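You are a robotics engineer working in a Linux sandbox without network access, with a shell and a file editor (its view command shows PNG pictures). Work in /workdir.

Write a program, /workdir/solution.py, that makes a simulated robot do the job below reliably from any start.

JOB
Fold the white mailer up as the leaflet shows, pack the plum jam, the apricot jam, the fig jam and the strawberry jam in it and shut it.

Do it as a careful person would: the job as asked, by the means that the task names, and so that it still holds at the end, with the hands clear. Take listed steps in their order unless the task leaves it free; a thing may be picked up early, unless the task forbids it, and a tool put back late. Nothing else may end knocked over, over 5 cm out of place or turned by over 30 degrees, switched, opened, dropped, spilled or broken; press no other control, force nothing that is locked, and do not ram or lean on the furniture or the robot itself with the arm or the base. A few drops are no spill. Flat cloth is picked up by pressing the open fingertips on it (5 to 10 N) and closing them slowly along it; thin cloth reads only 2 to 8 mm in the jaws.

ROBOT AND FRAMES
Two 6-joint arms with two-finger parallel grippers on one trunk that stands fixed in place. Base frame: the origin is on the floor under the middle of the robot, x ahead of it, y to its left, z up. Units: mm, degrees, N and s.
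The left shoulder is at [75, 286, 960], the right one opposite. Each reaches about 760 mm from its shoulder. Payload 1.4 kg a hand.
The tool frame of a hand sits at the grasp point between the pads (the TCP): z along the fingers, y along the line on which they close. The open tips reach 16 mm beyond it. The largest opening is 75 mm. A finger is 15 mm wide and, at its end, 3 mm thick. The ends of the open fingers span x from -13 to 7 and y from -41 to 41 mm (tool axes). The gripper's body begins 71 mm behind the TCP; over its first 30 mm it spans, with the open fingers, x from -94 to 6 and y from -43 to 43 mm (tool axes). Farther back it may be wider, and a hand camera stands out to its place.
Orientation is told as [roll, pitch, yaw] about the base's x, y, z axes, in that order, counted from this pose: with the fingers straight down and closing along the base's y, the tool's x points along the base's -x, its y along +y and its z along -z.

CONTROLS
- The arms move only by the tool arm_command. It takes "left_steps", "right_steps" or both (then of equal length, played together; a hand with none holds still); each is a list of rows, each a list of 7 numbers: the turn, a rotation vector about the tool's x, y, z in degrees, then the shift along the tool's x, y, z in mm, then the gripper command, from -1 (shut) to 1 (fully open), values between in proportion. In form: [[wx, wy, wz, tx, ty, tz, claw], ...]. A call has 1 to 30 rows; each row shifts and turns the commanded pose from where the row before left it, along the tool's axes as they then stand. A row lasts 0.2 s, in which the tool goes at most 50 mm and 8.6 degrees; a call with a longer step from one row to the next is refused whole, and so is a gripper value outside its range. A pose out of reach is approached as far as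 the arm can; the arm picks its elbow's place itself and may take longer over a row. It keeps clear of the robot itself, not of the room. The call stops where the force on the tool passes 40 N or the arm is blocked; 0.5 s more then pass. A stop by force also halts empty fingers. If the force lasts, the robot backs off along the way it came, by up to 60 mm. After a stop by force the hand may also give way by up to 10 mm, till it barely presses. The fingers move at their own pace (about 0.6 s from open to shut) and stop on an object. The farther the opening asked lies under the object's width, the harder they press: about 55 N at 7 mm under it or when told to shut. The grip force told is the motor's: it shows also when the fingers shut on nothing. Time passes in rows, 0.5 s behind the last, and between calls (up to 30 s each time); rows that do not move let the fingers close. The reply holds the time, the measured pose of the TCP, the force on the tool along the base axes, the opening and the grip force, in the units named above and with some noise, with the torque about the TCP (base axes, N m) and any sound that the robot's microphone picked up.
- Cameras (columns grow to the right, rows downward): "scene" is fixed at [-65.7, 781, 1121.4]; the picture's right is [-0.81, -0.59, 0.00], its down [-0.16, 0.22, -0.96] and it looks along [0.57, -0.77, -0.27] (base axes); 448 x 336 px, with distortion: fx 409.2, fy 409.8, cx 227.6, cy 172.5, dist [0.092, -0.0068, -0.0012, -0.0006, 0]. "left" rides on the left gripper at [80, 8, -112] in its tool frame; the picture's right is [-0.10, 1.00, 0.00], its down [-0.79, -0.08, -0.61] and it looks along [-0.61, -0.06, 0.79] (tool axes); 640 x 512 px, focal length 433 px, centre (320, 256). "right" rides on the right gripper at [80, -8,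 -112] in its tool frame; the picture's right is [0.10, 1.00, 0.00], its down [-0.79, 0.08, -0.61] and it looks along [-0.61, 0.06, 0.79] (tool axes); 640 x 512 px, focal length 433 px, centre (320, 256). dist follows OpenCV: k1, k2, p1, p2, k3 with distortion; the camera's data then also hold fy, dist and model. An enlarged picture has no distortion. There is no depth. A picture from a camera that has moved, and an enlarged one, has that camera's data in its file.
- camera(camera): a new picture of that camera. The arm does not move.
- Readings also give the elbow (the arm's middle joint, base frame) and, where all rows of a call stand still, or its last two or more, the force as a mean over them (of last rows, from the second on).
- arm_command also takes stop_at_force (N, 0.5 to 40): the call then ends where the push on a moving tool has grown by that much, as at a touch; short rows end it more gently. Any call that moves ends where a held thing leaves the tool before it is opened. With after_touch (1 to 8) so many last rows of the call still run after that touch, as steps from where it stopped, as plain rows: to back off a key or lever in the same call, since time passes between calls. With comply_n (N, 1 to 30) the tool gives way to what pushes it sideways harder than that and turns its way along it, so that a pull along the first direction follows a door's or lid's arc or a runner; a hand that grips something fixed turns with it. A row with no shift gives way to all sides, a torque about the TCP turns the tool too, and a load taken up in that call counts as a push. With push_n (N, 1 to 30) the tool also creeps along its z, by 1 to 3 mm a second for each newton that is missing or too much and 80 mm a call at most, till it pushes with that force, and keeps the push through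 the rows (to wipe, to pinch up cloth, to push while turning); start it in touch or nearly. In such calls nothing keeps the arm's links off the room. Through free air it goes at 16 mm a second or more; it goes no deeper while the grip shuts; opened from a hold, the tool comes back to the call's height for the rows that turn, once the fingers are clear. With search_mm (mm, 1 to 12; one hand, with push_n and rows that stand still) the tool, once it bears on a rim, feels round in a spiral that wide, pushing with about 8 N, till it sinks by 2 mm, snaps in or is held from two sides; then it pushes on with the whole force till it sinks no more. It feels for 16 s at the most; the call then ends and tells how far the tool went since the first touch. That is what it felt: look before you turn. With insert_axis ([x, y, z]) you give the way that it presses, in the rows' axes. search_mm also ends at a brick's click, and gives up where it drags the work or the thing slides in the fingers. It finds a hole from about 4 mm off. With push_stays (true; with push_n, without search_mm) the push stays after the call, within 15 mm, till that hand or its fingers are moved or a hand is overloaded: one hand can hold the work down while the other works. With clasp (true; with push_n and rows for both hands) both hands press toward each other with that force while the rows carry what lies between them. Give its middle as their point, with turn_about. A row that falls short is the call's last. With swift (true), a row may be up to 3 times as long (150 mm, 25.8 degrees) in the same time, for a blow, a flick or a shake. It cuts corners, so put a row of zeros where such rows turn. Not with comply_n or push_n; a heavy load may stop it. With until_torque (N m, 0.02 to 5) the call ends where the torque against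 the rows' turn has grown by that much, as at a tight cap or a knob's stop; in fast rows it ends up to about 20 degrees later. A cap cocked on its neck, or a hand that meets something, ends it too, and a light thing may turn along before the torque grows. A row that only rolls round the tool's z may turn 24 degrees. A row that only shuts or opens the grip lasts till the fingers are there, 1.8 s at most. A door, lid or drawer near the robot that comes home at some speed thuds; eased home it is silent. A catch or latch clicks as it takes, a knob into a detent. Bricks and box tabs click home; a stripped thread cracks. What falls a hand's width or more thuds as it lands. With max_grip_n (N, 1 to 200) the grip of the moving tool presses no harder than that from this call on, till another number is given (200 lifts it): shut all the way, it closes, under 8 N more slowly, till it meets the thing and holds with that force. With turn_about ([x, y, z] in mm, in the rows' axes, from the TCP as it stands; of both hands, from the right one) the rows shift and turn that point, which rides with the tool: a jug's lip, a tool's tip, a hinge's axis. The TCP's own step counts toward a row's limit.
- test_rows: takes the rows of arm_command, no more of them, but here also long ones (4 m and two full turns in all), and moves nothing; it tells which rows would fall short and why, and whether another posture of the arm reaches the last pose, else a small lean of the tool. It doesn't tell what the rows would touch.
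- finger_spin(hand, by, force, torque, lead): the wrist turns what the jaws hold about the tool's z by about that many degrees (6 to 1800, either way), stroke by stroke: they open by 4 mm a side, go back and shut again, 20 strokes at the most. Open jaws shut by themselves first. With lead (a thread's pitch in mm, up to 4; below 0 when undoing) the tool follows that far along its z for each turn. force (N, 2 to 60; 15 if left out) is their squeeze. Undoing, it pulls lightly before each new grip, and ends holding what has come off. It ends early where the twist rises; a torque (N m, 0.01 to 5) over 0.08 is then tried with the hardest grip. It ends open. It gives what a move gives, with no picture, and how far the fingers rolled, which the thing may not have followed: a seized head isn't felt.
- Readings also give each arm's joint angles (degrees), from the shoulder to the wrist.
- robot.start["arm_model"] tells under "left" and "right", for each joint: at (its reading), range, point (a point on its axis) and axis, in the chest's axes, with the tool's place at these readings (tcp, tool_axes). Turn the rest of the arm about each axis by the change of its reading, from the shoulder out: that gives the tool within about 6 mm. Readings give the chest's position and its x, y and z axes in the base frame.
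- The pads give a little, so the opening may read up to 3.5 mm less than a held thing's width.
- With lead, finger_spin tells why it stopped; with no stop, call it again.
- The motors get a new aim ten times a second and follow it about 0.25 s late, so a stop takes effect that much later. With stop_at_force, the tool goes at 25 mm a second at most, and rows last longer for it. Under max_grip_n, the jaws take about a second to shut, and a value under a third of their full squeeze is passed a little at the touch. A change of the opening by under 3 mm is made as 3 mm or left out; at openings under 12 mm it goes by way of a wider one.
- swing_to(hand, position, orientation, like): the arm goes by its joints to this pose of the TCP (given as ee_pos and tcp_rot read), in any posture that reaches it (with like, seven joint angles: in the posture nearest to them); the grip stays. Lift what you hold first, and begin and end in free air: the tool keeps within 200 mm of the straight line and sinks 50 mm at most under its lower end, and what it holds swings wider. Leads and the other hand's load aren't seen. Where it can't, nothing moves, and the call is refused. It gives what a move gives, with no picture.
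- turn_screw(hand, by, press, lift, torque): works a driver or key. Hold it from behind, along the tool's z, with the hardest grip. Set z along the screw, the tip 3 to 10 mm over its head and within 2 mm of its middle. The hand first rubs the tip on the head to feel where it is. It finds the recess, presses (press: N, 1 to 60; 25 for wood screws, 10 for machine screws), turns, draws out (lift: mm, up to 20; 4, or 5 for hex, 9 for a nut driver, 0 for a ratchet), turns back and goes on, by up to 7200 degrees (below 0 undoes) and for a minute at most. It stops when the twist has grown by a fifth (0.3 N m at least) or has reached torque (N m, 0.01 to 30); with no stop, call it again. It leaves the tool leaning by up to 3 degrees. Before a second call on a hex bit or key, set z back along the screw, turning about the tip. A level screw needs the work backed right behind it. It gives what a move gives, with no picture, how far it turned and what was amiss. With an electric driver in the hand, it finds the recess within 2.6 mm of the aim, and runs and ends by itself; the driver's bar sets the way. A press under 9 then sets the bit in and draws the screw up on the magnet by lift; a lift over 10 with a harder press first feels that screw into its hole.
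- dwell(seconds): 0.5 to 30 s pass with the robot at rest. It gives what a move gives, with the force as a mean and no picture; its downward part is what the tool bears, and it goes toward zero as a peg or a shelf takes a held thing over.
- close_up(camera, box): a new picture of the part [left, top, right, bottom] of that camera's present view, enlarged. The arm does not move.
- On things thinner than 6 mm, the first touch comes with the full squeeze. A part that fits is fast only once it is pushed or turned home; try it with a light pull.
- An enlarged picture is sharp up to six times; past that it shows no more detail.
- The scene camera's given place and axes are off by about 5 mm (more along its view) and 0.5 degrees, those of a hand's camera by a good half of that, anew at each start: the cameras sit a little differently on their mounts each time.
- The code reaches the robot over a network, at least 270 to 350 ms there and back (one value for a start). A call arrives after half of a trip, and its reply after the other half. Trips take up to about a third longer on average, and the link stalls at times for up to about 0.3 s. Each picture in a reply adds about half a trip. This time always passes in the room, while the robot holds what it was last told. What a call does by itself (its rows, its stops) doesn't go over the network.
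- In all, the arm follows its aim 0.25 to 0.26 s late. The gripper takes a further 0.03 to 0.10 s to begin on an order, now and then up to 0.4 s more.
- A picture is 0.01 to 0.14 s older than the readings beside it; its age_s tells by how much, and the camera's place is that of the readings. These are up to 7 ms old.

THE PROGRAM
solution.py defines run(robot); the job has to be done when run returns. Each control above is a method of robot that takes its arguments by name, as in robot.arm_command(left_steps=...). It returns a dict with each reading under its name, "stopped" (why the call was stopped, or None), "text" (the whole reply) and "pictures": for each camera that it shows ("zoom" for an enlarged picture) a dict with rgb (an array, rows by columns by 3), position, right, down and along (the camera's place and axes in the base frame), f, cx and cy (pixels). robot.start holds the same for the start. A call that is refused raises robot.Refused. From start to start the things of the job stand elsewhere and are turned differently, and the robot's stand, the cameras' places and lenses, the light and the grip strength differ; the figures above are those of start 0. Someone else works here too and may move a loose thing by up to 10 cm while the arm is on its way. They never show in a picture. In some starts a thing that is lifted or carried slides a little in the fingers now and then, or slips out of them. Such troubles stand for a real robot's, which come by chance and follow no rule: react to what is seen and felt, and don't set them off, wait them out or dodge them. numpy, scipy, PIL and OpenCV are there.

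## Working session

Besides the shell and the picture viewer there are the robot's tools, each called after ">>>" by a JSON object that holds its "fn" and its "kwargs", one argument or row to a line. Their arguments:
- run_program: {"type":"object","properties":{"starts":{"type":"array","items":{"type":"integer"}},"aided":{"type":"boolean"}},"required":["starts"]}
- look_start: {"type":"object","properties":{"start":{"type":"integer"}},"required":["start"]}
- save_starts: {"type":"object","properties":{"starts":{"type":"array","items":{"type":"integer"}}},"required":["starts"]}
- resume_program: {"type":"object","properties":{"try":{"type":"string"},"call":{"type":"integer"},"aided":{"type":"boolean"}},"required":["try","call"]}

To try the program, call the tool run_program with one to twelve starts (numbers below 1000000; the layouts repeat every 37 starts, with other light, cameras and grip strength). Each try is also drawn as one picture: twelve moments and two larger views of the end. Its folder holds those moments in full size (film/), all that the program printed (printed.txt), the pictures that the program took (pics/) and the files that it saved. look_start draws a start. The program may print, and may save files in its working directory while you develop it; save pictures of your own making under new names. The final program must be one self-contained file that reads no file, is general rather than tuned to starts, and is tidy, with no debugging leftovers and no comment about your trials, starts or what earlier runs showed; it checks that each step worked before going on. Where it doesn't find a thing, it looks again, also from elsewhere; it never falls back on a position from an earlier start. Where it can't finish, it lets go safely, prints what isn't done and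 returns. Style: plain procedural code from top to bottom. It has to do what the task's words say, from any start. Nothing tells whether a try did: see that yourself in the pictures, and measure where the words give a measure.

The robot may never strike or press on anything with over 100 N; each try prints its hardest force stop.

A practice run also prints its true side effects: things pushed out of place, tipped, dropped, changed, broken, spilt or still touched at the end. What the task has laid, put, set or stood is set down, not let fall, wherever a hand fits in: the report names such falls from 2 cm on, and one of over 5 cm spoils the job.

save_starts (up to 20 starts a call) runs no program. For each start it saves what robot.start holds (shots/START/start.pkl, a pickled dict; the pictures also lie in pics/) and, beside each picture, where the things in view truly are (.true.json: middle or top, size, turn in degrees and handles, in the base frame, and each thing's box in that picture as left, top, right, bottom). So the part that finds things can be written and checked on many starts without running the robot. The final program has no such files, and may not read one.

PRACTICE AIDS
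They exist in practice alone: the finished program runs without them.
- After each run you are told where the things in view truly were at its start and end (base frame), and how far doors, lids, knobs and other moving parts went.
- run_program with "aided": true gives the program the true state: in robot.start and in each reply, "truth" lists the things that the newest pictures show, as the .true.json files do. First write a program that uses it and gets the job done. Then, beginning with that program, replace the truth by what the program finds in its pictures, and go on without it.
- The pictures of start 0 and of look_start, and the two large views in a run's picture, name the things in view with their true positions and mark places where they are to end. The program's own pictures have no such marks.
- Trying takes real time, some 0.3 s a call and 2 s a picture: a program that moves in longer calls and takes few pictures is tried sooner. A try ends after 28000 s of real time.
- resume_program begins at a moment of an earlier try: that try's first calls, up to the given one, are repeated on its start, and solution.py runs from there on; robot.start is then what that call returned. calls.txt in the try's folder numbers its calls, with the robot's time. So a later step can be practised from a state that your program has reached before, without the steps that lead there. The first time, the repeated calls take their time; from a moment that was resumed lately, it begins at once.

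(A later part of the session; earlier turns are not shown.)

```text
truly, parts that move: white mailer right front ear turns from 90 (shut) to 0 (open) degrees: -0 at the start, -64.5 to 166.6 on the way, 89.5 at the end; white mailer right wall top turns from 90 (shut) to 0 (open) degrees: 0 at the start, -1.4 to 90.7 on the way, 85.8 at the end; white mailer right outer wall turns from 90 (shut) to 0 (open) degrees: -0 at the start, -0.1 to 90.5 on the way, 89.6 at the end; white mailer right inner wall turns from 90 (shut) to 0 (open) degrees: 0 at the start, 0 to 129.7 on the way, 93.5 at the end; white mailer front wall turns from 90 (shut) to 0 (open) degrees: 0 at the start, 0 to 159.5 on the way, 89.3 at the end; white mailer right back ear turns from 90 (shut) to 0 (open) degrees: 0 at the start, -77.2 to 172 on the way, 89.5 at the end; white mailer back wall turns from 90 (shut) to 0 (open) degrees: -0 at the start, -0.2 to 161 on the way, 91.1 at the end; white mailer left front ear turns from 90 (shut) to 0 (open) degrees: -0 at the start, -64.5 to 164.8 on the way, 89.5 at the end

start 153: the program ran to its end; ended at 1358 s after 530 calls; force stops 1, the hardest at 40 N; side effects: none; picture: runs/093_start153/film.png
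truly, at the start (base frame, mm): white mailer middle [453.0, 264.0, 771.0], turned -88.0 degrees; plum jam middle [400.0, -58.0, 799.0], turned -105.0 degrees; white mailer inside top [457.0, 264.0, 773.0], turned -88.0 degrees; apricot jam middle [364.0, -130.0, 799.0], turned -129.0 degrees; fig jam middle [436.0, -166.0, 799.0], turned -105.0 degrees; strawberry jam middle [472.0, -94.0, 799.0], turned -129.0 degrees; white mailer right front ear middle [370.0, 150.0, 771.0], turned to -0.0 degrees (shut 90.0, open 0.0); jam tray middle [418.0, -112.0, 776.0], turned -117.0 degrees; white mailer front wall middle [364.0, 260.0, 771.0], turned to 0.0 degrees (shut 90.0, open 0.0); white mailer right outer wall middle [458.0, 144.0, 771.0], turned to -0.0 degrees (shut 90.0, open 0.0); white mailer right wall top middle [459.0, 109.0, 771.0], turned to 0.0 degrees (shut 90.0, open 0.0); white mailer right inner wall middle [461.0, 75.0, 771.0], turned to 0.0 degrees (shut 90.0, open 0.0); white mailer left front ear middle [361.0, 370.0, 771.0], turned to -0.0 degrees (shut 90.0, open 0.0); white mailer right back ear middle [545.0, 157.0, 771.0], turned to -0.0 degrees (shut 90.0, open 0.0); white mailer left outer wall middle [448.0, 384.0, 771.0], turned to -0.0 degrees (shut 90.0, open 0.0); white mailer back wall middle [542.0, 267.0, 771.0], turned to -0.0 degrees (shut 90.0, open 0.0)
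truly, at the end (base frame, mm): white mailer left wall top middle [352.0, 165.0, 835.0], turned to 88.7 degrees (shut 90.0, open 0.0); white mailer left lid wing middle [359.0, 160.0, 809.0], turned to 89.7 degrees (shut 90.0, open 0.0); white mailer lid middle [417.0, 110.0, 832.0], turned to 91.5 degrees (shut 90.0, open 0.0); white mailer left outer wall middle [349.0, 167.0, 803.0], turned to 89.6 degrees (shut 90.0, open 0.0); white mailer back wall middle [454.0, 152.0, 803.0], turned to 90.9 degrees (shut 90.0, open 0.0); white mailer tuck flap middle [381.0, 68.0, 802.0], turned to 88.1 degrees (shut 90.0, open 0.0); white mailer front wall middle [379.0, 65.0, 803.0], turned to 89.3 degrees (shut 90.0, open 0.0); white mailer right wall top middle [481.0, 54.0, 835.0], turned to 80.8 degrees (shut 90.0, open 0.0); white mailer right inner wall middle [478.0, 56.0, 805.0], turned to 98.5 degrees (shut 90.0, open 0.0); white mailer right outer wall middle [484.0, 52.0, 803.0], turned to 89.6 degrees (shut 90.0, open 0.0); jam tray middle [418.0, -112.0, 776.0], turned -117.0 degrees
truly, parts that move: white mailer right front ear turns from 90 (shut) to 0 (open) degrees: -0 at the start, -57.4 to 166.9 on the way, 89.5 at the end; white mailer front wall turns from 90 (shut) to 0 (open) degrees: 0 at the start, 0 to 157.3 on the way, 89.3 at the end; white mailer right outer wall turns from 90 (shut) to 0 (open) degrees: -0 at the start, -0.1 to 93.6 on the way, 89.6 at the end; white mailer right wall top turns from 90 (shut) to 0 (open) degrees: 0 at the start, -1.1 to 89.7 on the way, 80.8 at the end; white mailer right inner wall turns from 90 (shut) to 0 (open) degrees: 0 at the start, 0 to 132.3 on the way, 98.5 at the end; white mailer left front ear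 turns from 90 (shut) to 0 (open) degrees: -0 at the start, -57.4 to 168.8 on the way, 89.5 at the end; white mailer right back ear turns from 90 (shut) to 0 (open) degrees: -0 at the start, -77.6 to 172 on the way, 89.5 at the end; white mailer left outer wall turns from 90 (shut) to 0 (open) degrees: -0 at the start, -0.1 to 90.5 on the way, 89.6 at the end

start 155: the program ran to its end; ended at 1330 s after 492 calls; force stops 1, the hardest at 40 N; side effects: none; picture: runs/093_start155/film.png
truly, at the start (base frame, mm): white mailer middle [376.0, 319.0, 771.0], turned -111.0 degrees; plum jam middle [455.0, -19.0, 799.0], turned -107.0 degrees; white mailer inside top [380.0, 317.0, 773.0], turned -111.0 degrees; apricot jam middle [416.0, -89.0, 799.0], turned -131.0 degrees; fig jam middle [486.0, -128.0, 799.0], turned -107.0 degrees; strawberry jam middle [525.0, -58.0, 799.0], turned -131.0 degrees; white mailer right outer wall middle [333.0, 207.0, 771.0], turned to -0.0 degrees (shut 90.0, open 0.0); white mailer right front ear middle [254.0, 247.0, 771.0], turned to -0.0 degrees (shut 90.0, open 0.0); white mailer right wall top middle [320.0, 174.0, 771.0], turned to 0.0 degrees (shut 90.0, open 0.0); white mailer right inner wall middle [308.0, 142.0, 771.0], turned to 0.0 degrees (shut 90.0, open 0.0); white mailer front wall middle [293.0, 350.0, 771.0], turned to 0.0 degrees (shut 90.0, open 0.0); white mailer right back ear middle [418.0, 184.0, 771.0], turned to 0.0 degrees (shut 90.0, open 0.0); white mailer back wall middle [459.0, 286.0, 771.0], turned to -0.0 degrees (shut 90.0, open 0.0); white mailer right lid wing middle [505.0, 161.0, 771.0], turned to 0.0 degrees (shut 90.0, open 0.0); white mailer left front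 ear middle [334.0, 453.0, 771.0], turned to -0.0 degrees (shut 90.0, open 0.0); white mailer left outer wall middle [419.0, 430.0, 771.0], turned to -0.0 degrees (shut 90.0, open 0.0)
truly, at the end (base frame, mm): white mailer left wall top middle [311.0, 189.0, 835.0], turned to 89.0 degrees (shut 90.0, open 0.0); white mailer left lid wing middle [318.0, 185.0, 809.0], turned to 89.0 degrees (shut 90.0, open 0.0); white mailer lid middle [377.0, 135.0, 833.0], turned to 91.1 degrees (shut 90.0, open 0.0); white mailer left outer wall middle [309.0, 191.0, 803.0], turned to 89.6 degrees (shut 90.0, open 0.0); white mailer back wall middle [413.0, 178.0, 803.0], turned to 90.9 degrees (shut 90.0, open 0.0); white mailer tuck flap middle [341.0, 93.0, 803.0], turned to 88.5 degrees (shut 90.0, open 0.0); white mailer front wall middle [339.0, 90.0, 803.0], turned to 89.3 degrees (shut 90.0, open 0.0); white mailer right wall top middle [442.0, 80.0, 835.0], turned to 84.4 degrees (shut 90.0, open 0.0); white mailer right lid wing middle [436.0, 86.0, 809.0], turned to 90.1 degrees (shut 90.0, open 0.0); white mailer right inner wall middle [439.0, 82.0, 804.0], turned to 94.9 degrees (shut 90.0, open 0.0); white mailer right outer wall middle [444.0, 78.0, 803.0], turned to 89.6 degrees (shut 90.0, open 0.0); jam tray middle [470.0, -78.0, 776.0], turned -119.0 degrees
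truly, parts that move: white mailer right outer wall turns from 90 (shut) to 0 (open) degrees: -0 at the start, -0.4 to 90.4 on the way, 89.6 at the end; white mailer right front ear turns from 90 (shut) to 0 (open) degrees: -0 at the start, -56.2 to 168.5 on the way, 89.5 at the end; white mailer right wall top turns from 90 (shut) to 0 (open) degrees: 0 at the start, -0.5 to 89.8 on the way, 84.4 at the end; white mailer right inner wall turns from 90 (shut) to 0 (open) degrees: 0 at the start, 0 to 122.8 on the way, 94.9 at the end; white mailer front wall turns from 90 (shut) to 0 (open) degrees: 0 at the start, 0 to 156.9 on the way, 89.3 at the end; white mailer right back ear turns from 90 (shut) to 0 (open) degrees: 0 at the start, -76.8 to 172 on the way, 89.5 at the end; white mailer back wall turns from 90 (shut) to 0 (open) degrees: -0 at the start, -0.1 to 160.9 on the way, 90.9 at the end; white mailer right lid wing turns from 90 (shut) to 0 (open) degrees: 0 at the start, 0 to 166.1 on the way, 90.1 at the end

start 156: the program ran to its end; ended at 1338 s after 502 calls; force stops 0; side effects: none; picture: runs/093_start156/film.png
truly, at the start (base frame, mm): white mailer middle [478.0, 158.0, 771.0], turned -91.0 degrees; plum jam middle [534.0, -306.0, 799.0], turned 113.0 degrees; white mailer inside top [482.0, 158.0, 773.0], turned -91.0 degrees; apricot jam middle [518.0, -227.0, 799.0], turned 89.0 degrees; fig jam middle [440.0, -243.0, 799.0], turned 113.0 degrees; strawberry jam middle [455.0, -321.0, 799.0], turned 89.0 degrees; white mailer right front ear middle [388.0, 49.0, 771.0], turned to -0.0 degrees (shut 90.0, open 0.0); white mailer front wall middle [389.0, 160.0, 771.0], turned to 0.0 degrees (shut 90.0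, open 0.0); white mailer right outer wall middle [475.0, 38.0, 771.0], turned to -0.0 degrees (shut 90.0, open 0.0); white mailer right wall top middle [474.0, 3.0, 771.0], turned to 0.0 degrees (shut 90.0, open 0.0); white mailer right inner wall middle [473.0, -31.0, 771.0], turned to 0.0 degrees (shut 90.0, open 0.0); white mailer left front ear middle [392.0, 270.0, 771.0], turned to -0.0 degrees (shut 90.0, open 0.0); white mailer left outer wall middle [480.0, 278.0, 771.0], turned to -0.0 degrees (shut 90.0, open 0.0); white mailer right back ear middle [563.0, 45.0, 771.0], turned to -0.0 degrees (shut 90.0, open 0.0); white mailer back wall middle [567.0, 156.0, 771.0], turned to -0.0 degrees (shut 90.0, open 0.0); white mailer left wall top middle [481.0, 313.0, 771.0], turned to 0.0 degrees (shut 90.0, open 0.0)
truly, at the end (base frame, mm): white mailer left wall top middle [380.0, 139.0, 835.0], turned to 90.1 degrees (shut 90.0, open 0.0); white mailer left lid wing middle [387.0, 135.0, 809.0], turned to 89.4 degrees (shut 90.0, open 0.0); white mailer lid middle [448.0, 89.0, 832.0], turned to 91.3 degrees (shut 90.0, open 0.0); white mailer left outer wall middle [377.0, 141.0, 803.0], turned to 89.6 degrees (shut 90.0, open 0.0); white mailer back wall middle [482.0, 134.0, 803.0], turned to 91.1 degrees (shut 90.0, open 0.0); white mailer tuck flap middle [415.0, 44.0, 802.0], turned to 88.3 degrees (shut 90.0, open 0.0); white mailer front wall middle [413.0, 42.0, 803.0], turned to 89.3 degrees (shut 90.0, open 0.0); white mailer right wall top middle [516.0, 37.0, 835.0], turned to 87.1 degrees (shut 90.0, open 0.0); white mailer right inner wall middle [513.0, 40.0, 804.0], turned to 92.3 degrees (shut 90.0, open 0.0); white mailer right outer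 wall middle [519.0, 35.0, 803.0], turned to 89.6 degrees (shut 90.0, open 0.0); jam tray middle [487.0, -274.0, 776.0], turned 101.0 degrees
truly, parts that move: white mailer right front ear turns from 90 (shut) to 0 (open) degrees: -0 at the start, -45.8 to 167.8 on the way, 89.5 at the end; white mailer front wall turns from 90 (shut) to 0 (open) degrees: 0 at the start, 0 to 153.8 on the way, 89.3 at the end; white mailer right outer wall turns from 90 (shut) to 0 (open) degrees: -0 at the start, -0.1 to 90.5 on the way, 89.6 at the end; white mailer right wall top turns from 90 (shut) to 0 (open) degrees: 0 at the start, -0.1 to 90.8 on the way, 87.1 at the end; white mailer right inner wall turns from 90 (shut) to 0 (open) degrees: 0 at the start, 0 to 129.7 on the way, 92.3 at the end; white mailer left front ear turns from 90 (shut) to 0 (open) degrees: -0 at the start, -45.8 to 166.4 on the way, 89.5 at the end; white mailer left outer wall turns from 90 (shut) to 0 (open) degrees: -0 at the start, -1.1 to 90 on the way, 89.6 at the end; white mailer right back ear turns from 90 (shut) to 0 (open) degrees: -0 at the start, -76.6 to 172 on the way, 89.5 at the end

start 157: the program ran to its end; ended at 1464 s after 536 calls; force stops 1, the hardest at 46 N; side effects: none; picture: runs/093_start157/film.png
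truly, at the start (base frame, mm): white mailer middle [473.0, 316.0, 771.0], turned -74.0 degrees; plum jam middle [544.0, -131.0, 799.0], turned 47.0 degrees; white mailer inside top [477.0, 317.0, 773.0], turned -74.0 degrees; apricot jam middle [609.0, -85.0, 799.0], turned 23.0 degrees; fig jam middle [564.0, -20.0, 799.0], turned 47.0 degrees; strawberry jam middle [498.0, -65.0, 799.0], turned 23.0 degrees; white mailer front wall middle [388.0, 291.0, 771.0], turned to 0.0 degrees (shut 90.0, open 0.0); white mailer right front ear middle [420.0, 185.0, 771.0], turned to -0.0 degrees (shut 90.0, open 0.0); white mailer right outer wall middle [507.0, 201.0, 771.0], turned to -0.0 degrees (shut 90.0, open 0.0); white mailer left front ear middle [358.0, 397.0, 771.0], turned to -0.0 degrees (shut 90.0, open 0.0); white mailer right wall top middle [517.0, 167.0, 771.0], turned to -0.0 degrees (shut 90.0, open 0.0); white mailer right inner wall middle [526.0, 134.0, 771.0], turned to 0.0 degrees (shut 90.0, open 0.0); white mailer left outer wall middle [439.0, 431.0, 771.0], turned to -0.0 degrees (shut 90.0, open 0.0); white mailer right back ear middle [588.0, 235.0, 771.0], turned to -0.0 degrees (shut 90.0, open 0.0); white mailer back wall middle [559.0, 341.0, 771.0], turned to -0.0 degrees (shut 90.0, open 0.0); white mailer left wall top middle [430.0, 464.0, 771.0], turned to -0.0 degrees (shut 90.0, open 0.0)
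truly, at the end (base frame, mm): white mailer left wall top middle [355.0, 148.0, 835.0], turned to 88.8 degrees (shut 90.0, open 0.0); white mailer left lid wing middle [362.0, 144.0, 809.0], turned to 89.1 degrees (shut 90.0, open 0.0); white mailer lid middle [423.0, 96.0, 832.0], turned to 91.5 degrees (shut 90.0, open 0.0); white mailer left outer wall middle [353.0, 150.0, 803.0], turned to 89.6 degrees (shut 90.0, open 0.0); white mailer back wall middle [458.0, 141.0, 803.0], turned to 90.9 degrees (shut 90.0, open 0.0); white mailer tuck flap middle [389.0, 53.0, 802.0], turned to 88.1 degrees (shut 90.0, open 0.0); white mailer front wall middle [387.0, 50.0, 803.0], turned to 89.3 degrees (shut 90.0, open 0.0); white mailer right wall top middle [490.0, 44.0, 835.0], turned to 85.8 degrees (shut 90.0, open 0.0); white mailer right inner wall middle [487.0, 46.0, 804.0], turned to 93.5 degrees (shut 90.0, open 0.0); white mailer right outer wall middle [493.0, 42.0, 803.0], turned to 89.6 degrees (shut 90.0, open 0.0); jam tray middle [554.0, -75.0, 776.0], turned 35.0 degrees
truly, parts that move: white mailer front wall turns from 90 (shut) to 0 (open) degrees: 0 at the start, 0 to 156.7 on the way, 89.3 at the end; white mailer right front ear turns from 90 (shut) to 0 (open) degrees: -0 at the start, -56.2 to 167.1 on the way, 89.5 at the end; white mailer right outer wall turns from 90 (shut) to 0 (open) degrees: -0 at the start, -0.1 to 90.5 on the way, 89.6 at the end; white mailer left front ear turns from 90 (shut) to 0 (open) degrees: -0 at the start, -56.2 to 165.4 on the way, 89.5 at the end; white mailer right wall top turns from 90 (shut) to 0 (open) degrees: -0 at the start, -0.3 to 89.3 on the way, 85.8 at the end; white mailer right inner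 wall turns from 90 (shut) to 0 (open) degrees: 0 at the start, 0 to 131.3 on the way, 93.5 at the end; white mailer left outer wall turns from 90 (shut) to 0 (open) degrees: -0 at the start, -0.1 to 90.5 on the way, 89.6 at the end; white mailer right back ear turns from 90 (shut) to 0 (open) degrees: -0 at the start, -76.6 to 172 on the way, 89.5 at the end

start 159: the program ran to its end; ended at 1490 s after 539 calls; force stops 1, the hardest at 46 N; side effects: none; picture: runs/093_start159/film.png
truly, at the start (base frame, mm): white mailer middle [433.0, 265.0, 771.0], turned -68.0 degrees; plum jam middle [564.0, -121.0, 799.0], turned 106.0 degrees; white mailer inside top [437.0, 266.0, 773.0], turned -68.0 degrees; apricot jam middle [559.0, -41.0, 799.0], turned 82.0 degrees; fig jam middle [479.0, -47.0, 799.0], turned 106.0 degrees; strawberry jam middle [484.0, -127.0, 799.0], turned 82.0 degrees; white mailer right front ear middle [393.0, 130.0, 771.0], turned to -0.0 degrees (shut 90.0, open 0.0); white mailer front wall middle [351.0, 232.0, 771.0], turned to 0.0 degrees (shut 90.0, open 0.0); white mailer right outer wall middle [478.0, 153.0, 771.0], turned to -0.0 degrees (shut 90.0, open 0.0); white mailer left front ear middle [311.0, 335.0, 771.0], turned to -0.0 degrees (shut 90.0, open 0.0); white mailer right wall top middle [490.0, 121.0, 771.0], turned to -0.0 degrees (shut 90.0, open 0.0); white mailer right inner wall middle [503.0, 89.0, 771.0], turned to 0.0 degrees (shut 90.0, open 0.0); white mailer left outer wall middle [389.0, 376.0, 771.0], turned to -0.0 degrees (shut 90.0, open 0.0); white mailer right back ear middle [556.0, 194.0, 771.0], turned to -0.0 degrees (shut 90.0, open 0.0); white mailer back wall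 middle [516.0, 298.0, 771.0], turned to -0.0 degrees (shut 90.0, open 0.0); white mailer left wall top middle [376.0, 409.0, 771.0], turned to 0.0 degrees (shut 90.0, open 0.0)
truly, at the end (base frame, mm): white mailer middle [449.0, 134.0, 771.0], turned -35.0 degrees; white mailer left lid wing middle [387.0, 181.0, 864.0], turned to 87.9 degrees (shut 90.0, open 0.0); white mailer tuck flap middle [425.0, 100.0, 918.0], turned to 57.8 degrees (shut 90.0, open 0.0); white mailer lid middle [462.0, 151.0, 878.0], turned to 37.7 degrees (shut 90.0, open 0.0); white mailer left wall top middle [380.0, 183.0, 835.0], turned to 86.1 degrees (shut 90.0, open 0.0); white mailer left inner wall middle [383.0, 181.0, 804.0], turned to 93.3 degrees (shut 90.0, open 0.0); white mailer left outer wall middle [377.0, 185.0, 803.0], turned to 89.6 degrees (shut 90.0, open 0.0); white mailer back wall middle [482.0, 180.0, 803.0], turned to 91.2 degrees (shut 90.0, open 0.0); white mailer right lid wing middle [514.0, 91.0, 864.0], turned to 90.3 degrees (shut 90.0, open 0.0); white mailer front wall middle [416.0, 87.0, 803.0], turned to 90.9 degrees (shut 90.0, open 0.0); white mailer right wall top middle [519.0, 84.0, 835.0], turned to 83.9 degrees (shut 90.0, open 0.0); white mailer right outer wall middle [522.0, 82.0, 803.0], turned to 89.6 degrees (shut 90.0, open 0.0); jam tray middle [521.0, -84.0, 776.0], turned 94.0 degrees
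truly, parts that move: white mailer right front ear turns from 90 (shut) to 0 (open) degrees: -0 at the start, -60.4 to 167 on the way, 89.5 at the end; white mailer front wall turns from 90 (shut) to 0 (open) degrees: 0 at the start, 0 to 158.1 on the way, 90.9 at the end; white mailer right outer wall turns from 90 (shut) to 0 (open) degrees: -0 at the start, -0.1 to 90.4 on the way, 89.6 at the end; white mailer left front ear turns from 90 (shut) to 0 (open) degrees: -0 at the start, -60.4 to 166.8 on the way, 89.5 at the end; white mailer right wall top turns from 90 (shut) to 0 (open) degrees: -0 at the start, -0.3 to 90.3 on the way, 83.9 at the end; white mailer right inner wall turns from 90 (shut) to 0 (open) degrees: 0 at the start, 0 to 119.7 on the way, 95.3 at the end; white mailer left outer wall turns from 90 (shut) to 0 (open) degrees: -0 at the start, -0.9 to 90.4 on the way, 89.6 at the end; white mailer right back ear turns from 90 (shut) to 0 (open) degrees: -0 at the start, -76.6 to 172 on the way, 89.5 at the end
Stopped because the lid does not stay shut. Not done: shutting the lid.

start 167: the program ran to its end; ended at 1267 s after 468 calls; force stops 1, the hardest at 42 N; side effects: none; picture: runs/093_start167/film.png
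truly, at the start (base frame, mm): white mailer middle [395.0, 258.0, 771.0], turned -19.0 degrees; plum jam middle [496.0, -205.0, 799.0], turned 95.0 degrees; white mailer inside top [397.0, 262.0, 773.0], turned -19.0 degrees; apricot jam middle [506.0, -126.0, 799.0], turned 71.0 degrees; fig jam middle [426.0, -115.0, 799.0], turned 95.0 degrees; strawberry jam middle [416.0, -195.0, 799.0], turned 71.0 degrees; white mailer front wall middle [366.0, 175.0, 771.0], turned to 0.0 degrees (shut 90.0, open 0.0); white mailer left front ear middle [262.0, 212.0, 771.0], turned to -0.0 degrees (shut 90.0, open 0.0); white mailer left outer wall middle [282.0, 298.0, 771.0], turned to -0.0 degrees (shut 90.0, open 0.0); white mailer right front ear middle [470.0, 139.0, 771.0], turned to -0.0 degrees (shut 90.0, open 0.0); white mailer left wall top middle [249.0, 310.0, 771.0], turned to -0.0 degrees (shut 90.0, open 0.0); white mailer left inner wall middle [217.0, 321.0, 771.0], turned to -0.0 degrees (shut 90.0, open 0.0); white mailer right outer wall middle [509.0, 218.0, 771.0], turned to -0.0 degrees (shut 90.0, open 0.0); white mailer back wall middle [425.0, 342.0, 771.0], turned to -0.0 degrees (shut 90.0, open 0.0); white mailer left back ear middle [320.0, 378.0, 771.0], turned to 0.0 degrees (shut 90.0, open 0.0); white mailer right wall top middle [541.0, 207.0, 771.0], turned to 0.0 degrees (shut 90.0, open 0.0)
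truly, at the end (base frame, mm): white mailer left wall top middle [344.0, 168.0, 835.0], turned to 88.6 degrees (shut 90.0, open 0.0); white mailer left lid wing middle [351.0, 164.0, 809.0], turned to 89.1 degrees (shut 90.0, open 0.0); white mailer lid middle [412.0, 116.0, 832.0], turned to 91.5 degrees (shut 90.0, open 0.0); white mailer left outer wall middle [341.0, 170.0, 803.0], turned to 89.6 degrees (shut 90.0, open 0.0); white mailer back wall middle [446.0, 161.0, 803.0], turned to 90.9 degrees (shut 90.0, open 0.0); white mailer tuck flap middle [378.0, 73.0, 802.0], turned to 88.1 degrees (shut 90.0, open 0.0); white mailer front wall middle [376.0, 70.0, 803.0], turned to 89.4 degrees (shut 90.0, open 0.0); white mailer right wall top middle [479.0, 64.0, 835.0], turned to 85.4 degrees (shut 90.0, open 0.0); white mailer right inner wall middle [476.0, 66.0, 804.0], turned to 93.9 degrees (shut 90.0, open 0.0); white mailer right outer wall middle [482.0, 62.0, 803.0], turned to 89.6 degrees (shut 90.0, open 0.0); jam tray middle [461.0, -160.0, 776.0], turned 83.0 degrees
truly, parts that move: white mailer front wall turns from 90 (shut) to 0 (open) degrees: 0 at the start, 0 to 156.9 on the way, 89.4 at the end; white mailer left front ear turns from 90 (shut) to 0 (open) degrees: -0 at the start, -56.3 to 167.2 on the way, 89.5 at the end; white mailer left outer wall turns from 90 (shut) to 0 (open) degrees: -0 at the start, -0.6 to 90 on the way, 89.6 at the end; white mailer right front ear turns from 90 (shut) to 0 (open) degrees: -0 at the start, -56.3 to 168.3 on the way, 89.5 at the end; white mailer left wall top turns from 90 (shut) to 0 (open) degrees: -0 at the start, -1 to 98.1 on the way, 88.6 at the end; white mailer left inner wall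 turns from 90 (shut) to 0 (open) degrees: -0 at the start, -0 to 109.7 on the way, 90.7 at the end; white mailer right outer wall turns from 90 (shut) to 0 (open) degrees: -0 at the start, -0.1 to 90.4 on the way, 89.6 at the end; white mailer back wall turns from 90 (shut) to 0 (open) degrees: -0 at the start, -0.2 to 161.1 on the way, 90.9 at the end

start 168: the program ran to its end; ended at 1418 s after 544 calls; force stops 0; side effects: none; picture: runs/093_start168/film.png
truly, at the start (base frame, mm): white mailer middle [441.0, 260.0, 771.0], turned -94.0 degrees; plum jam middle [610.0, -209.0, 799.0], turned 48.0 degrees; white mailer inside top [445.0, 259.0, 773.0], turned -94.0 degrees; apricot jam middle [675.0, -162.0, 799.0], turned 24.0 degrees; fig jam middle [628.0, -97.0, 799.0], turned 48.0 degrees; strawberry jam middle [563.0, -144.0, 799.0], turned 24.0 degrees; white mailer right front ear middle [346.0, 155.0, 771.0], turned to -0.0 degrees (shut 90.0, open 0.0); white mailer front wall middle [353.0, 266.0, 771.0], turned to 0.0 degrees (shut 90.0, open 0.0); white mailer right outer wall middle [433.0, 140.0, 771.0], turned to -0.0 degrees (shut 90.0, open 0.0); white mailer right wall top middle [431.0, 105.0, 771.0], turned to 0.0 degrees (shut 90.0, open 0.0); white mailer right inner wall middle [429.0, 71.0, 771.0], turned to 0.0 degrees (shut 90.0, open 0.0); white mailer left front ear middle [361.0, 376.0, 771.0], turned to -0.0 degrees (shut 90.0, open 0.0); white mailer right back ear middle [521.0, 144.0, 771.0], turned to 0.0 degrees (shut 90.0, open 0.0); white mailer back wall middle [530.0, 254.0, 771.0], turned to -0.0 degrees (shut 90.0, open 0.0); white mailer left outer wall middle [449.0, 379.0, 771.0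], turned to -0.0 degrees (shut 90.0, open 0.0); white mailer left wall top middle [452.0, 414.0, 771.0], turned to 0.0 degrees (shut 90.0, open 0.0)
truly, at the end (base frame, mm): white mailer middle [435.0, 68.0, 771.0], turned -40.0 degrees; plum jam middle [638.0, -208.0, 799.0], turned 53.0 degrees; white mailer inside top [438.0, 71.0, 773.0], turned -40.0 degrees; apricot jam middle [735.0, -156.0, 799.0], turned 56.0 degrees; fig jam middle [649.0, -95.0, 799.0], turned 53.0 degrees; strawberry jam middle [588.0, -147.0, 799.0], turned 29.0 degrees; white mailer left wall top middle [370.0, 123.0, 834.0], turned to 91.4 degrees (shut 90.0, open 0.0); white mailer left lid wing middle [445.0, 199.0, 872.0], turned to 88.7 degrees (shut 90.0, open 0.0); white mailer left outer wall middle [368.0, 125.0, 803.0], turned to 89.6 degrees (shut 90.0, open 0.0); white mailer left inner wall middle [373.0, 120.0, 803.0], turned to 87.9 degrees (shut 90.0, open 0.0); white mailer lid middle [508.0, 153.0, 849.0], turned to -74.0 degrees (shut 90.0, open 0.0); white mailer back wall middle [472.0, 112.0, 803.0], turned to 89.3 degrees (shut 90.0, open 0.0); white mailer front wall middle [398.0, 24.0, 803.0], turned to 89.7 degrees (shut 90.0, open 0.0); white mailer tuck flap middle [545.0, 197.0, 892.0], turned to 66.3 degrees (shut 90.0, open 0.0); white mailer right lid wing middle [562.0, 100.0, 872.0], turned to 93.0 degrees (shut 90.0, open 0.0); white mailer right wall top middle [500.0, 12.0, 835.0], turned to 85.8 degrees (shut 90.0, open 0.0)
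truly, parts that move: white mailer right front ear turns from 90 (shut) to 0 (open) degrees: -0 at the start, -55 to 165.9 on the way, 89.5 at the end; white mailer front wall turns from 90 (shut) to 0 (open) degrees: 0 at the start, 0 to 156.4 on the way, 89.7 at the end; white mailer right outer wall turns from 90 (shut) to 0 (open) degrees: -0 at the start, -0.2 to 90.4 on the way, 89.6 at the end; white mailer right wall top turns from 90 (shut) to 0 (open) degrees: 0 at the start, -0.2 to 89.8 on the way, 85.8 at the end; white mailer right inner wall turns from 90 (shut) to 0 (open) degrees: 0 at the start, 0 to 115.6 on the way, 93.5 at the end; white mailer left front ear turns from 90 (shut) to 0 (open) degrees: -0 at the start, -55 to 167.3 on the way, 89.5 at the end; white mailer right back ear turns from 90 (shut) to 0 (open) degrees: 0 at the start, -76.8 to 169.1 on the way, 89.5 at the end; white mailer back wall turns from 90 (shut) to 0 (open) degrees: -0 at the start, -0.1 to 160.9 on the way, 89.3 at the end
Stopped because not all the jars are in the mailer. Not done: packing the jars, shutting the lid.

start 169: the program ran to its end; ended at 1445 s after 567 calls; force stops 1, the hardest at 41 N; side effects: none; picture: runs/093_start169/film.png
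truly, at the start (base frame, mm): white mailer middle [525.0, 167.0, 771.0], turned 51.0 degrees; plum jam middle [485.0, -204.0, 799.0], turned 89.0 degrees; white mailer inside top [522.0, 169.0, 773.0], turned 51.0 degrees; apricot jam middle [503.0, -126.0, 799.0], turned 65.0 degrees; fig jam middle [425.0, -108.0, 799.0], turned 89.0 degrees; strawberry jam middle [407.0, -186.0, 799.0], turned 65.0 degrees; white mailer left back ear middle [387.0, 137.0, 771.0], turned to 0.0 degrees (shut 90.0, open 0.0); white mailer left lid wing middle [324.0, 202.0, 771.0], turned to 0.0 degrees (shut 90.0, open 0.0); white mailer left inner wall middle [404.0, 21.0, 771.0], turned to 0.0 degrees (shut 90.0, open 0.0); white mailer left wall top middle [426.0, 47.0, 771.0], turned to 0.0 degrees (shut 90.0, open 0.0); jam tray middle [455.0, -156.0, 776.0], turned 77.0 degrees; white mailer left outer wall middle [448.0, 74.0, 771.0], turned to -0.0 degrees (shut 90.0, open 0.0); white mailer back wall middle [456.0, 223.0, 771.0], turned to -0.0 degrees (shut 90.0, open 0.0); white mailer lid middle [389.0, 279.0, 771.0], turned to -0.0 degrees (shut 90.0, open 0.0); white mailer left front ear middle [522.0, 26.0, 771.0], turned to -0.0 degrees (shut 90.0, open 0.0); white mailer tuck flap middle [324.0, 332.0, 771.0], turned to 0.0 degrees (shut 90.0, open 0.0)
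truly, at the end (base frame, mm): white mailer left wall top middle [380.0, 136.0, 835.0], turned to 88.4 degrees (shut 90.0, open 0.0); white mailer left lid wing middle [387.0, 132.0, 809.0], turned to 89.1 degrees (shut 90.0, open 0.0); white mailer lid middle [448.0, 84.0, 832.0], turned to 91.4 degrees (shut 90.0, open 0.0); white mailer left outer wall middle [378.0, 138.0, 803.0], turned to 89.6 degrees (shut 90.0, open 0.0); white mailer back wall middle [483.0, 128.0, 803.0], turned to 91.0 degrees (shut 90.0, open 0.0); white mailer tuck flap middle [413.0, 41.0, 802.0], turned to 88.2 degrees (shut 90.0, open 0.0); white mailer front wall middle [411.0, 38.0, 803.0], turned to 89.3 degrees (shut 90.0, open 0.0); white mailer right wall top middle [514.0, 30.0, 835.0], turned to 83.9 degrees (shut 90.0, open 0.0); white mailer right lid wing middle [508.0, 36.0, 809.0], turned to 90.2 degrees (shut 90.0, open 0.0); white mailer right inner wall middle [511.0, 33.0, 804.0], turned to 95.4 degrees (shut 90.0, open 0.0); white mailer right outer wall middle [517.0, 28.0, 803.0], turned to 89.6 degrees (shut 90.0, open 0.0); jam tray middle [455.0, -156.0, 776.0], turned 77.0 degrees
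truly, parts that move: white mailer left back ear turns from 90 (shut) to 0 (open) degrees: 0 at the start, -71.5 to 172 on the way, 89.5 at the end; white mailer left lid wing turns from 90 (shut) to 0 (open) degrees: 0 at the start, 0 to 166.8 on the way, 89.1 at the end; white mailer left inner wall turns from 90 (shut) to 0 (open) degrees: 0 at the start, 0 to 110.4 on the way, 91 at the end; white mailer left wall top turns from 90 (shut) to 0 (open) degrees: 0 at the start, -0.9 to 98.4 on the way, 88.4 at the end; white mailer left outer wall turns from 90 (shut) to 0 (open) degrees: -0 at the start, -1.2 to 90.3 on the way, 89.6 at the end; white mailer back wall turns from 90 (shut) to 0 (open) degrees: -0 at the start, -0.1 to 160.9 on the way, 91 at the end; white mailer lid turns from 90 (shut) to 0 (open) degrees: -0 at the start, -126.5 to 91.4 on the way, 91.4 at the end; white mailer left front ear turns from 90 (shut) to 0 (open) degrees: -0 at the start, -53.2 to 167 on the way, 89.5 at the end

start 174: the program ran to its end; ended at 1283 s after 483 calls; force stops 1, the hardest at 40 N; side effects: none; picture: runs/093_start174/film.png
truly, at the start (base frame, mm): white mailer middle [390.0, 75.0, 771.0], turned -14.0 degrees; plum jam middle [416.0, -317.0, 799.0], turned -14.0 degrees; white mailer inside top [391.0, 79.0, 773.0], turned -14.0 degrees; apricot jam middle [488.0, -352.0, 799.0], turned -38.0 degrees; fig jam middle [523.0, -280.0, 799.0], turned -14.0 degrees; strawberry jam middle [451.0, -245.0, 799.0], turned -38.0 degrees; white mailer left front ear middle [262.0, 17.0, 771.0], turned to -0.0 degrees (shut 90.0, open 0.0); white mailer left outer wall middle [274.0, 104.0, 771.0], turned to -0.0 degrees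 (shut 90.0, open 0.0); white mailer left wall top middle [240.0, 113.0, 771.0], turned to -0.0 degrees (shut 90.0, open 0.0); white mailer front wall middle [369.0, -11.0, 771.0], turned to 0.0 degrees (shut 90.0, open 0.0); white mailer left inner wall middle [207.0, 121.0, 771.0], turned to -0.0 degrees (shut 90.0, open 0.0); white mailer left back ear middle [305.0, 187.0, 771.0], turned to 0.0 degrees (shut 90.0, open 0.0); white mailer back wall middle [412.0, 162.0, 771.0], turned to -0.0 degrees (shut 90.0, open 0.0); white mailer right front ear middle [476.0, -37.0, 771.0], turned to -0.0 degrees (shut 90.0, open 0.0); white mailer right outer wall middle [507.0, 46.0, 771.0], turned to -0.0 degrees (shut 90.0, open 0.0); white mailer left lid wing middle [336.0, 271.0, 771.0], turned to 0.0 degrees (shut 90.0, open 0.0)
truly, at the end (base frame, mm): white mailer left wall top middle [333.0, 140.0, 835.0], turned to 88.1 degrees (shut 90.0, open 0.0); white mailer left lid wing middle [339.0, 134.0, 812.0], turned to 89.0 degrees (shut 90.0, open 0.0); white mailer lid middle [397.0, 83.0, 836.0], turned to 87.8 degrees (shut 90.0, open 0.0); white mailer left outer wall middle [331.0, 142.0, 803.0], turned to 89.6 degrees (shut 90.0, open 0.0); white mailer back wall middle [435.0, 125.0, 803.0], turned to 90.9 degrees (shut 90.0, open 0.0); white mailer tuck flap middle [360.0, 42.0, 809.0], turned to 91.7 degrees (shut 90.0, open 0.0); white mailer front wall middle [358.0, 40.0, 803.0], turned to 89.4 degrees (shut 90.0, open 0.0); white mailer right wall top middle [460.0, 25.0, 835.0], turned to 86.1 degrees (shut 90.0, open 0.0); white mailer right inner wall middle [457.0, 28.0, 804.0], turned to 93.3 degrees (shut 90.0, open 0.0); white mailer right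 outer wall middle [462.0, 23.0, 803.0], turned to 89.6 degrees (shut 90.0, open 0.0); jam tray middle [469.0, -298.0, 776.0], turned -26.0 degrees
truly, parts that move: white mailer left front ear turns from 90 (shut) to 0 (open) degrees: -0 at the start, -48 to 167.3 on the way, 89.5 at the end; white mailer left outer wall turns from 90 (shut) to 0 (open) degrees: -0 at the start, -0.2 to 90.4 on the way, 89.6 at the end; white mailer left wall top turns from 90 (shut) to 0 (open) degrees: -0 at the start, -1.4 to 98.1 on the way, 88.1 at the end; white mailer front wall turns from 90 (shut) to 0 (open) degrees: 0 at the start, 0 to 154.4 on the way, 89.4 at the end; white mailer left inner wall turns from 90 (shut) to 0 (open) degrees: -0 at the start, -0 to 110.6 on the way, 91.3 at the end; white mailer left back ear turns from 90 (shut) to 0 (open) degrees: 0 at the start, -71 to 168.5 on the way, 89.5 at the end; white mailer back wall turns from 90 (shut) to 0 (open) degrees: -0 at the start, -0.3 to 160.8 on the way, 90.9 at the end; white mailer right front ear turns from 90 (shut) to 0 (open) degrees: -0 at the start, -48 to 166.1 on the way, 89.5 at the end
```

```bash
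cd /workdir && python3 dev/ov.py 093; cat dev/g.sh
```

```text
148: fj LwL LwL FwL > PwL LwR LwR > FwR PwR LiL LiR > Ltu Ltu Ftu Lfr Lfr Ffr FW > BW |S > e e R T19 |S e e R T2 {368 row 5 (left hand): the force on the tool passed its limit at 40 N (the readings are from after } [368 arm was stopped] Q > J J J J LID END lid=92 tuck=88
149: fj LwL FwL PwL LwR LwR > FwR PwR LiL LiR > Ltu Ftu Lfr Lfr Lfr Lfr Ffr FW BW > |S > e e R T11 |S e e R T9 Q > J J J {442 row 7 (right hand): the held thing left the tool; } [442 arm was stopped] REC J fj [479  1 of 2 jars were found] END 
151: fj LwL LwR FwR > PwR LwL FwL PwL LiL LiR > Ltu Ltu Ftu Lfr Lfr Ffr FW > BW |S > e e R T17 |S e e R T3 Q > J J {413 row 6 (right hand): the held thing left the tool; } [413 arm was stopped] REC J fj J {442 row 6 (right hand): the held thing left the tool; } [442 arm was stopped] REC J fj J LID END lid=91 tuck=88
153: fj LwL LwL FwL PwL LwR > FwR PwR LiL > LiR > Ltu Ltu Ftu Lfr Lfr Ffr FW BW > |S > e e R T {315 row 1 (right hand): the force on the tool passed its limit at 40 N (the readings are from after}38 |S e e R T25 Q > J J J J LID END lid=92 tuck=88
155: fj LwL FwL PwL LwR > FwR PwR LiL LiR > Ltu Ltu Ftu Lfr Ffr FW BW > |S > e e R T {288 row 2 (right hand): the force on the tool passed its limit at 40 N (the readings are from after}28 |S > e e R T3 Q J > J J J {446 row 6 (right hand): the held thing left the tool; } [446 arm was stopped] REC J fj LID END lid=91 tuck=88
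156: fj s> LwL FwL PwL LwR > FwR PwR > LiL LiR > Ltu Ftu Lfr > Lfr Ffr FW > BW |S > e e R T17 |S e e R T11 Q > J J J J LID END lid=91 tuck=88
157: fj LwL LwL FwL > PwL LwR > FwR PwR LiL {133 row 9 (left hand): the force on the tool passed its limit at 46 N (the readings are from after } [133 arm was stopped] REC LiL LiR > Ltu Ftu Lfr Ffr FW BW > |S > e e R T |S R T12 |S e e R T14 Q > J J J J LID END lid=92 tuck=88
159: fj LwL FwL PwL LwR > FwR PwR LiL LiR > Ltu Ftu Lfr Lfr Ffr FW BW > |S > e e R T16 |S > e e R T3 {347 left hand out of reach, approached as far as the arm can: row 1 (row 1: the arm can't take that pose from } {350 row 5 (left hand): the force on the tool passed its limit at 46 N (the readings are from after } [350 arm was stopped] Q J > J J J LID LID LID LID [539 lid does not stay shut] END lid=38 tuck=58
167: fj LwR FwR > PwR LwL > FwL PwL LiL LiR > Ltu Ftu {161 row 11 (left hand): the force on the tool passed its limit at 42 N (the readings are from after} [161 arm was stopped] REC Ftu Lfr Lfr Ffr FW BW > |S > e e R T10 |S e e R T5 Q > J J J J LID END lid=92 tuck=88
168: fj LwL FwL PwL LwR > FwR PwR > LiL LiR > Ltu Ftu Lfr Lfr Ffr FW BW > |S > e e R T9 |S e e R T7 Q > J [387 jaws missed the jar] REC J fj [398 jaws missed the jar] REC J fj [409 jaws missed the jar] REC J fj [432 jaws missed the jar] REC J fj [451 y point is out of reach] REC J fj [469 y point is out of reach] REC J fj [487 y point is out of reach] REC J fj [505 y point is out of reach] REC J fj [523 y point is out of reach] REC J fj [541 y point is out of reach] REC [544 all the jars are in the ma] END lid=-74 tuck=66
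169: fj LwR FwR > > PwR LwL LwL FwL PwL > LiL LiR > Ltu Ltu Ftu > Lfr Lfr Lfr Lfr Lfr Lfr Lfr Ffr FW BW > |S > e e R T17 |S e e {406 left hand out of reach, approached as far as the arm can: row 5 (row 5: joint 4 at its end (1 is at the sh} [406 arm was stopped] REC {407 left hand out of reach, approached as far as the arm can: row 1 (row 1: joint 4 at its end (1 is at the sh} |S e R T13 {454 row 5 (left hand): the force on the tool passed its limit at 41 N (the readings are from after } [454 arm was stopped] J > J J J LID END lid=91 tuck=88
174: fj Lfr Ffr Ffr > LwL FwL PwL LwR > FwR PwR LiL LiR > Ltu Ftu FW BW > {224 row 1 (right hand): the force on the tool passed its limit at 40 N (the readings are from after} [224 arm was stopped] REC |S > e e R T12 |S e e R T9 Q > J J J {417 row 5 (right hand): the held thing left the tool; } [417 arm was stopped] REC J fj J LID END lid=88 tuck=92
#!/bin/bash
# g.sh run_startK from to [width]: log lines between two call numbers
awk -v a=$2 -v b=$3 '{for(i=1;i<=3;i++) if($i ~ /^[0-9]+$/){n=$i;break}} n>=a && n<=b' /workdir/runs/$1/log.txt | sed 's/ true .*//; s/(the readings are from after the stop); the commanded pose is now the measured one//; s/\. \+/ /g' | cut -c1-${4:-150}
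```

```bash
cd /workdir && dev/g.sh 093_start149 432 480 170; ls runs/093_start149 | head -30; ls runs/093_start149/pics | tail -22
```

```text
   432  r [ 29 -32 28.] F [-6 1 7.] g 44.0 33 wR=90 lid=-76 B[396 99 51.]
   433  r [ 31 -32 27.] F [-1 1 0.] g 53.9 0 wR=90 lid=-76 B[396 99 51.]
   434  r [ 18 -32 99.] F [ 0 1 -2.] g 53.9 0 wR=90 lid=-76 B[396 99 51.]
  lids 435 [447 110.]
== 435 t1146 pack_jar 2 [403 108 51.]
   437  r [-386 -302 87.] F [ 1 -0 -0.] g 75.0 0 wL=88 lid=-76 tuck=64 B[396 99 51.]
  lids 438 [ 391 -383.]
   439  r [-391 -300 27.] F [-0 -1 1.] g 62.0 0 wL=88 lid=-76 tuck=64 B[396 99 51.]
   440  r [-391 -301 27.] F [ 0 1 -1.] g 43.6 34 wL=88 lid=-76 tuck=64 B[396 99 51.]
   441  r [-390 -301 108.] F [ 1 0 -2.] g 43.6 34 wL=88 lid=-76 tuck=64 B[396 99 51.]
   !! 442 stopped in row 7 (right hand): the held thing left the tool; the commanded pose is now the measured one
   !! UPSET 442 the arm was stopped in ['pack_jar', 'approach', 'go', 'move', 'drive']
== 442 t1164 recover [403 108 51.]
  fit 448 l [0.76]  moved [2 0 0.] off [8 8 1.]
== 448 t1176 pack_jar 3 [404 107 52.]
== 448 t1176 find_jars 2 [404 107 52.]
  lids 451 [ 399 -300.]
  lids 453 [ 397 -300.]
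  lids 455 [388 135.]
  lids 457 [ 398 -300.]
  lids 459 [439 102.] [386 137.]
  lids 461
  lids 463 [ 397 -305.]
  lids 465 [447 92.]
  lids 467
  lids 469 [445 100.] [394 136.]
  lids 471 [ 401 -298.]
  lids 473 [ 399 -300.]
  lids 475
  lids 477
  lids 479 [390 147.] [442 110.]
   !! UNFINISHED 479 only 1 of 2 jars were found
== end 479 1238.7  B[396 99 51.]
calls.txt
cp_100.pkl
cp_107.pkl
cp_114.pkl
cp_120.pkl
cp_130.pkl
cp_140.pkl
cp_147.pkl
cp_157.pkl
cp_165.pkl
cp_174.pkl
cp_182.pkl
cp_192.pkl
cp_201.pkl
cp_208.pkl
cp_225.pkl
cp_234.pkl
cp_255.pkl
cp_262.pkl
cp_321.pkl
cp_381.pkl
cp_400.pkl
cp_417.pkl
cp_435.pkl
cp_442.pkl
cp_448.pkl
cp_50.pkl
cp_54.pkl
cp_64.pkl
cp_75.pkl
513_right.json
513_right.png
515_right.json
515_right.png
517_right.json
517_right.png
519_right.json
519_right.png
521_right.json
521_right.png
523_right.json
523_right.png
525_right.json
525_right.png
527_right.json
527_right.png
529_right.json
529_right.png
531_right.json
531_right.png
533_right.json
533_right.png
```

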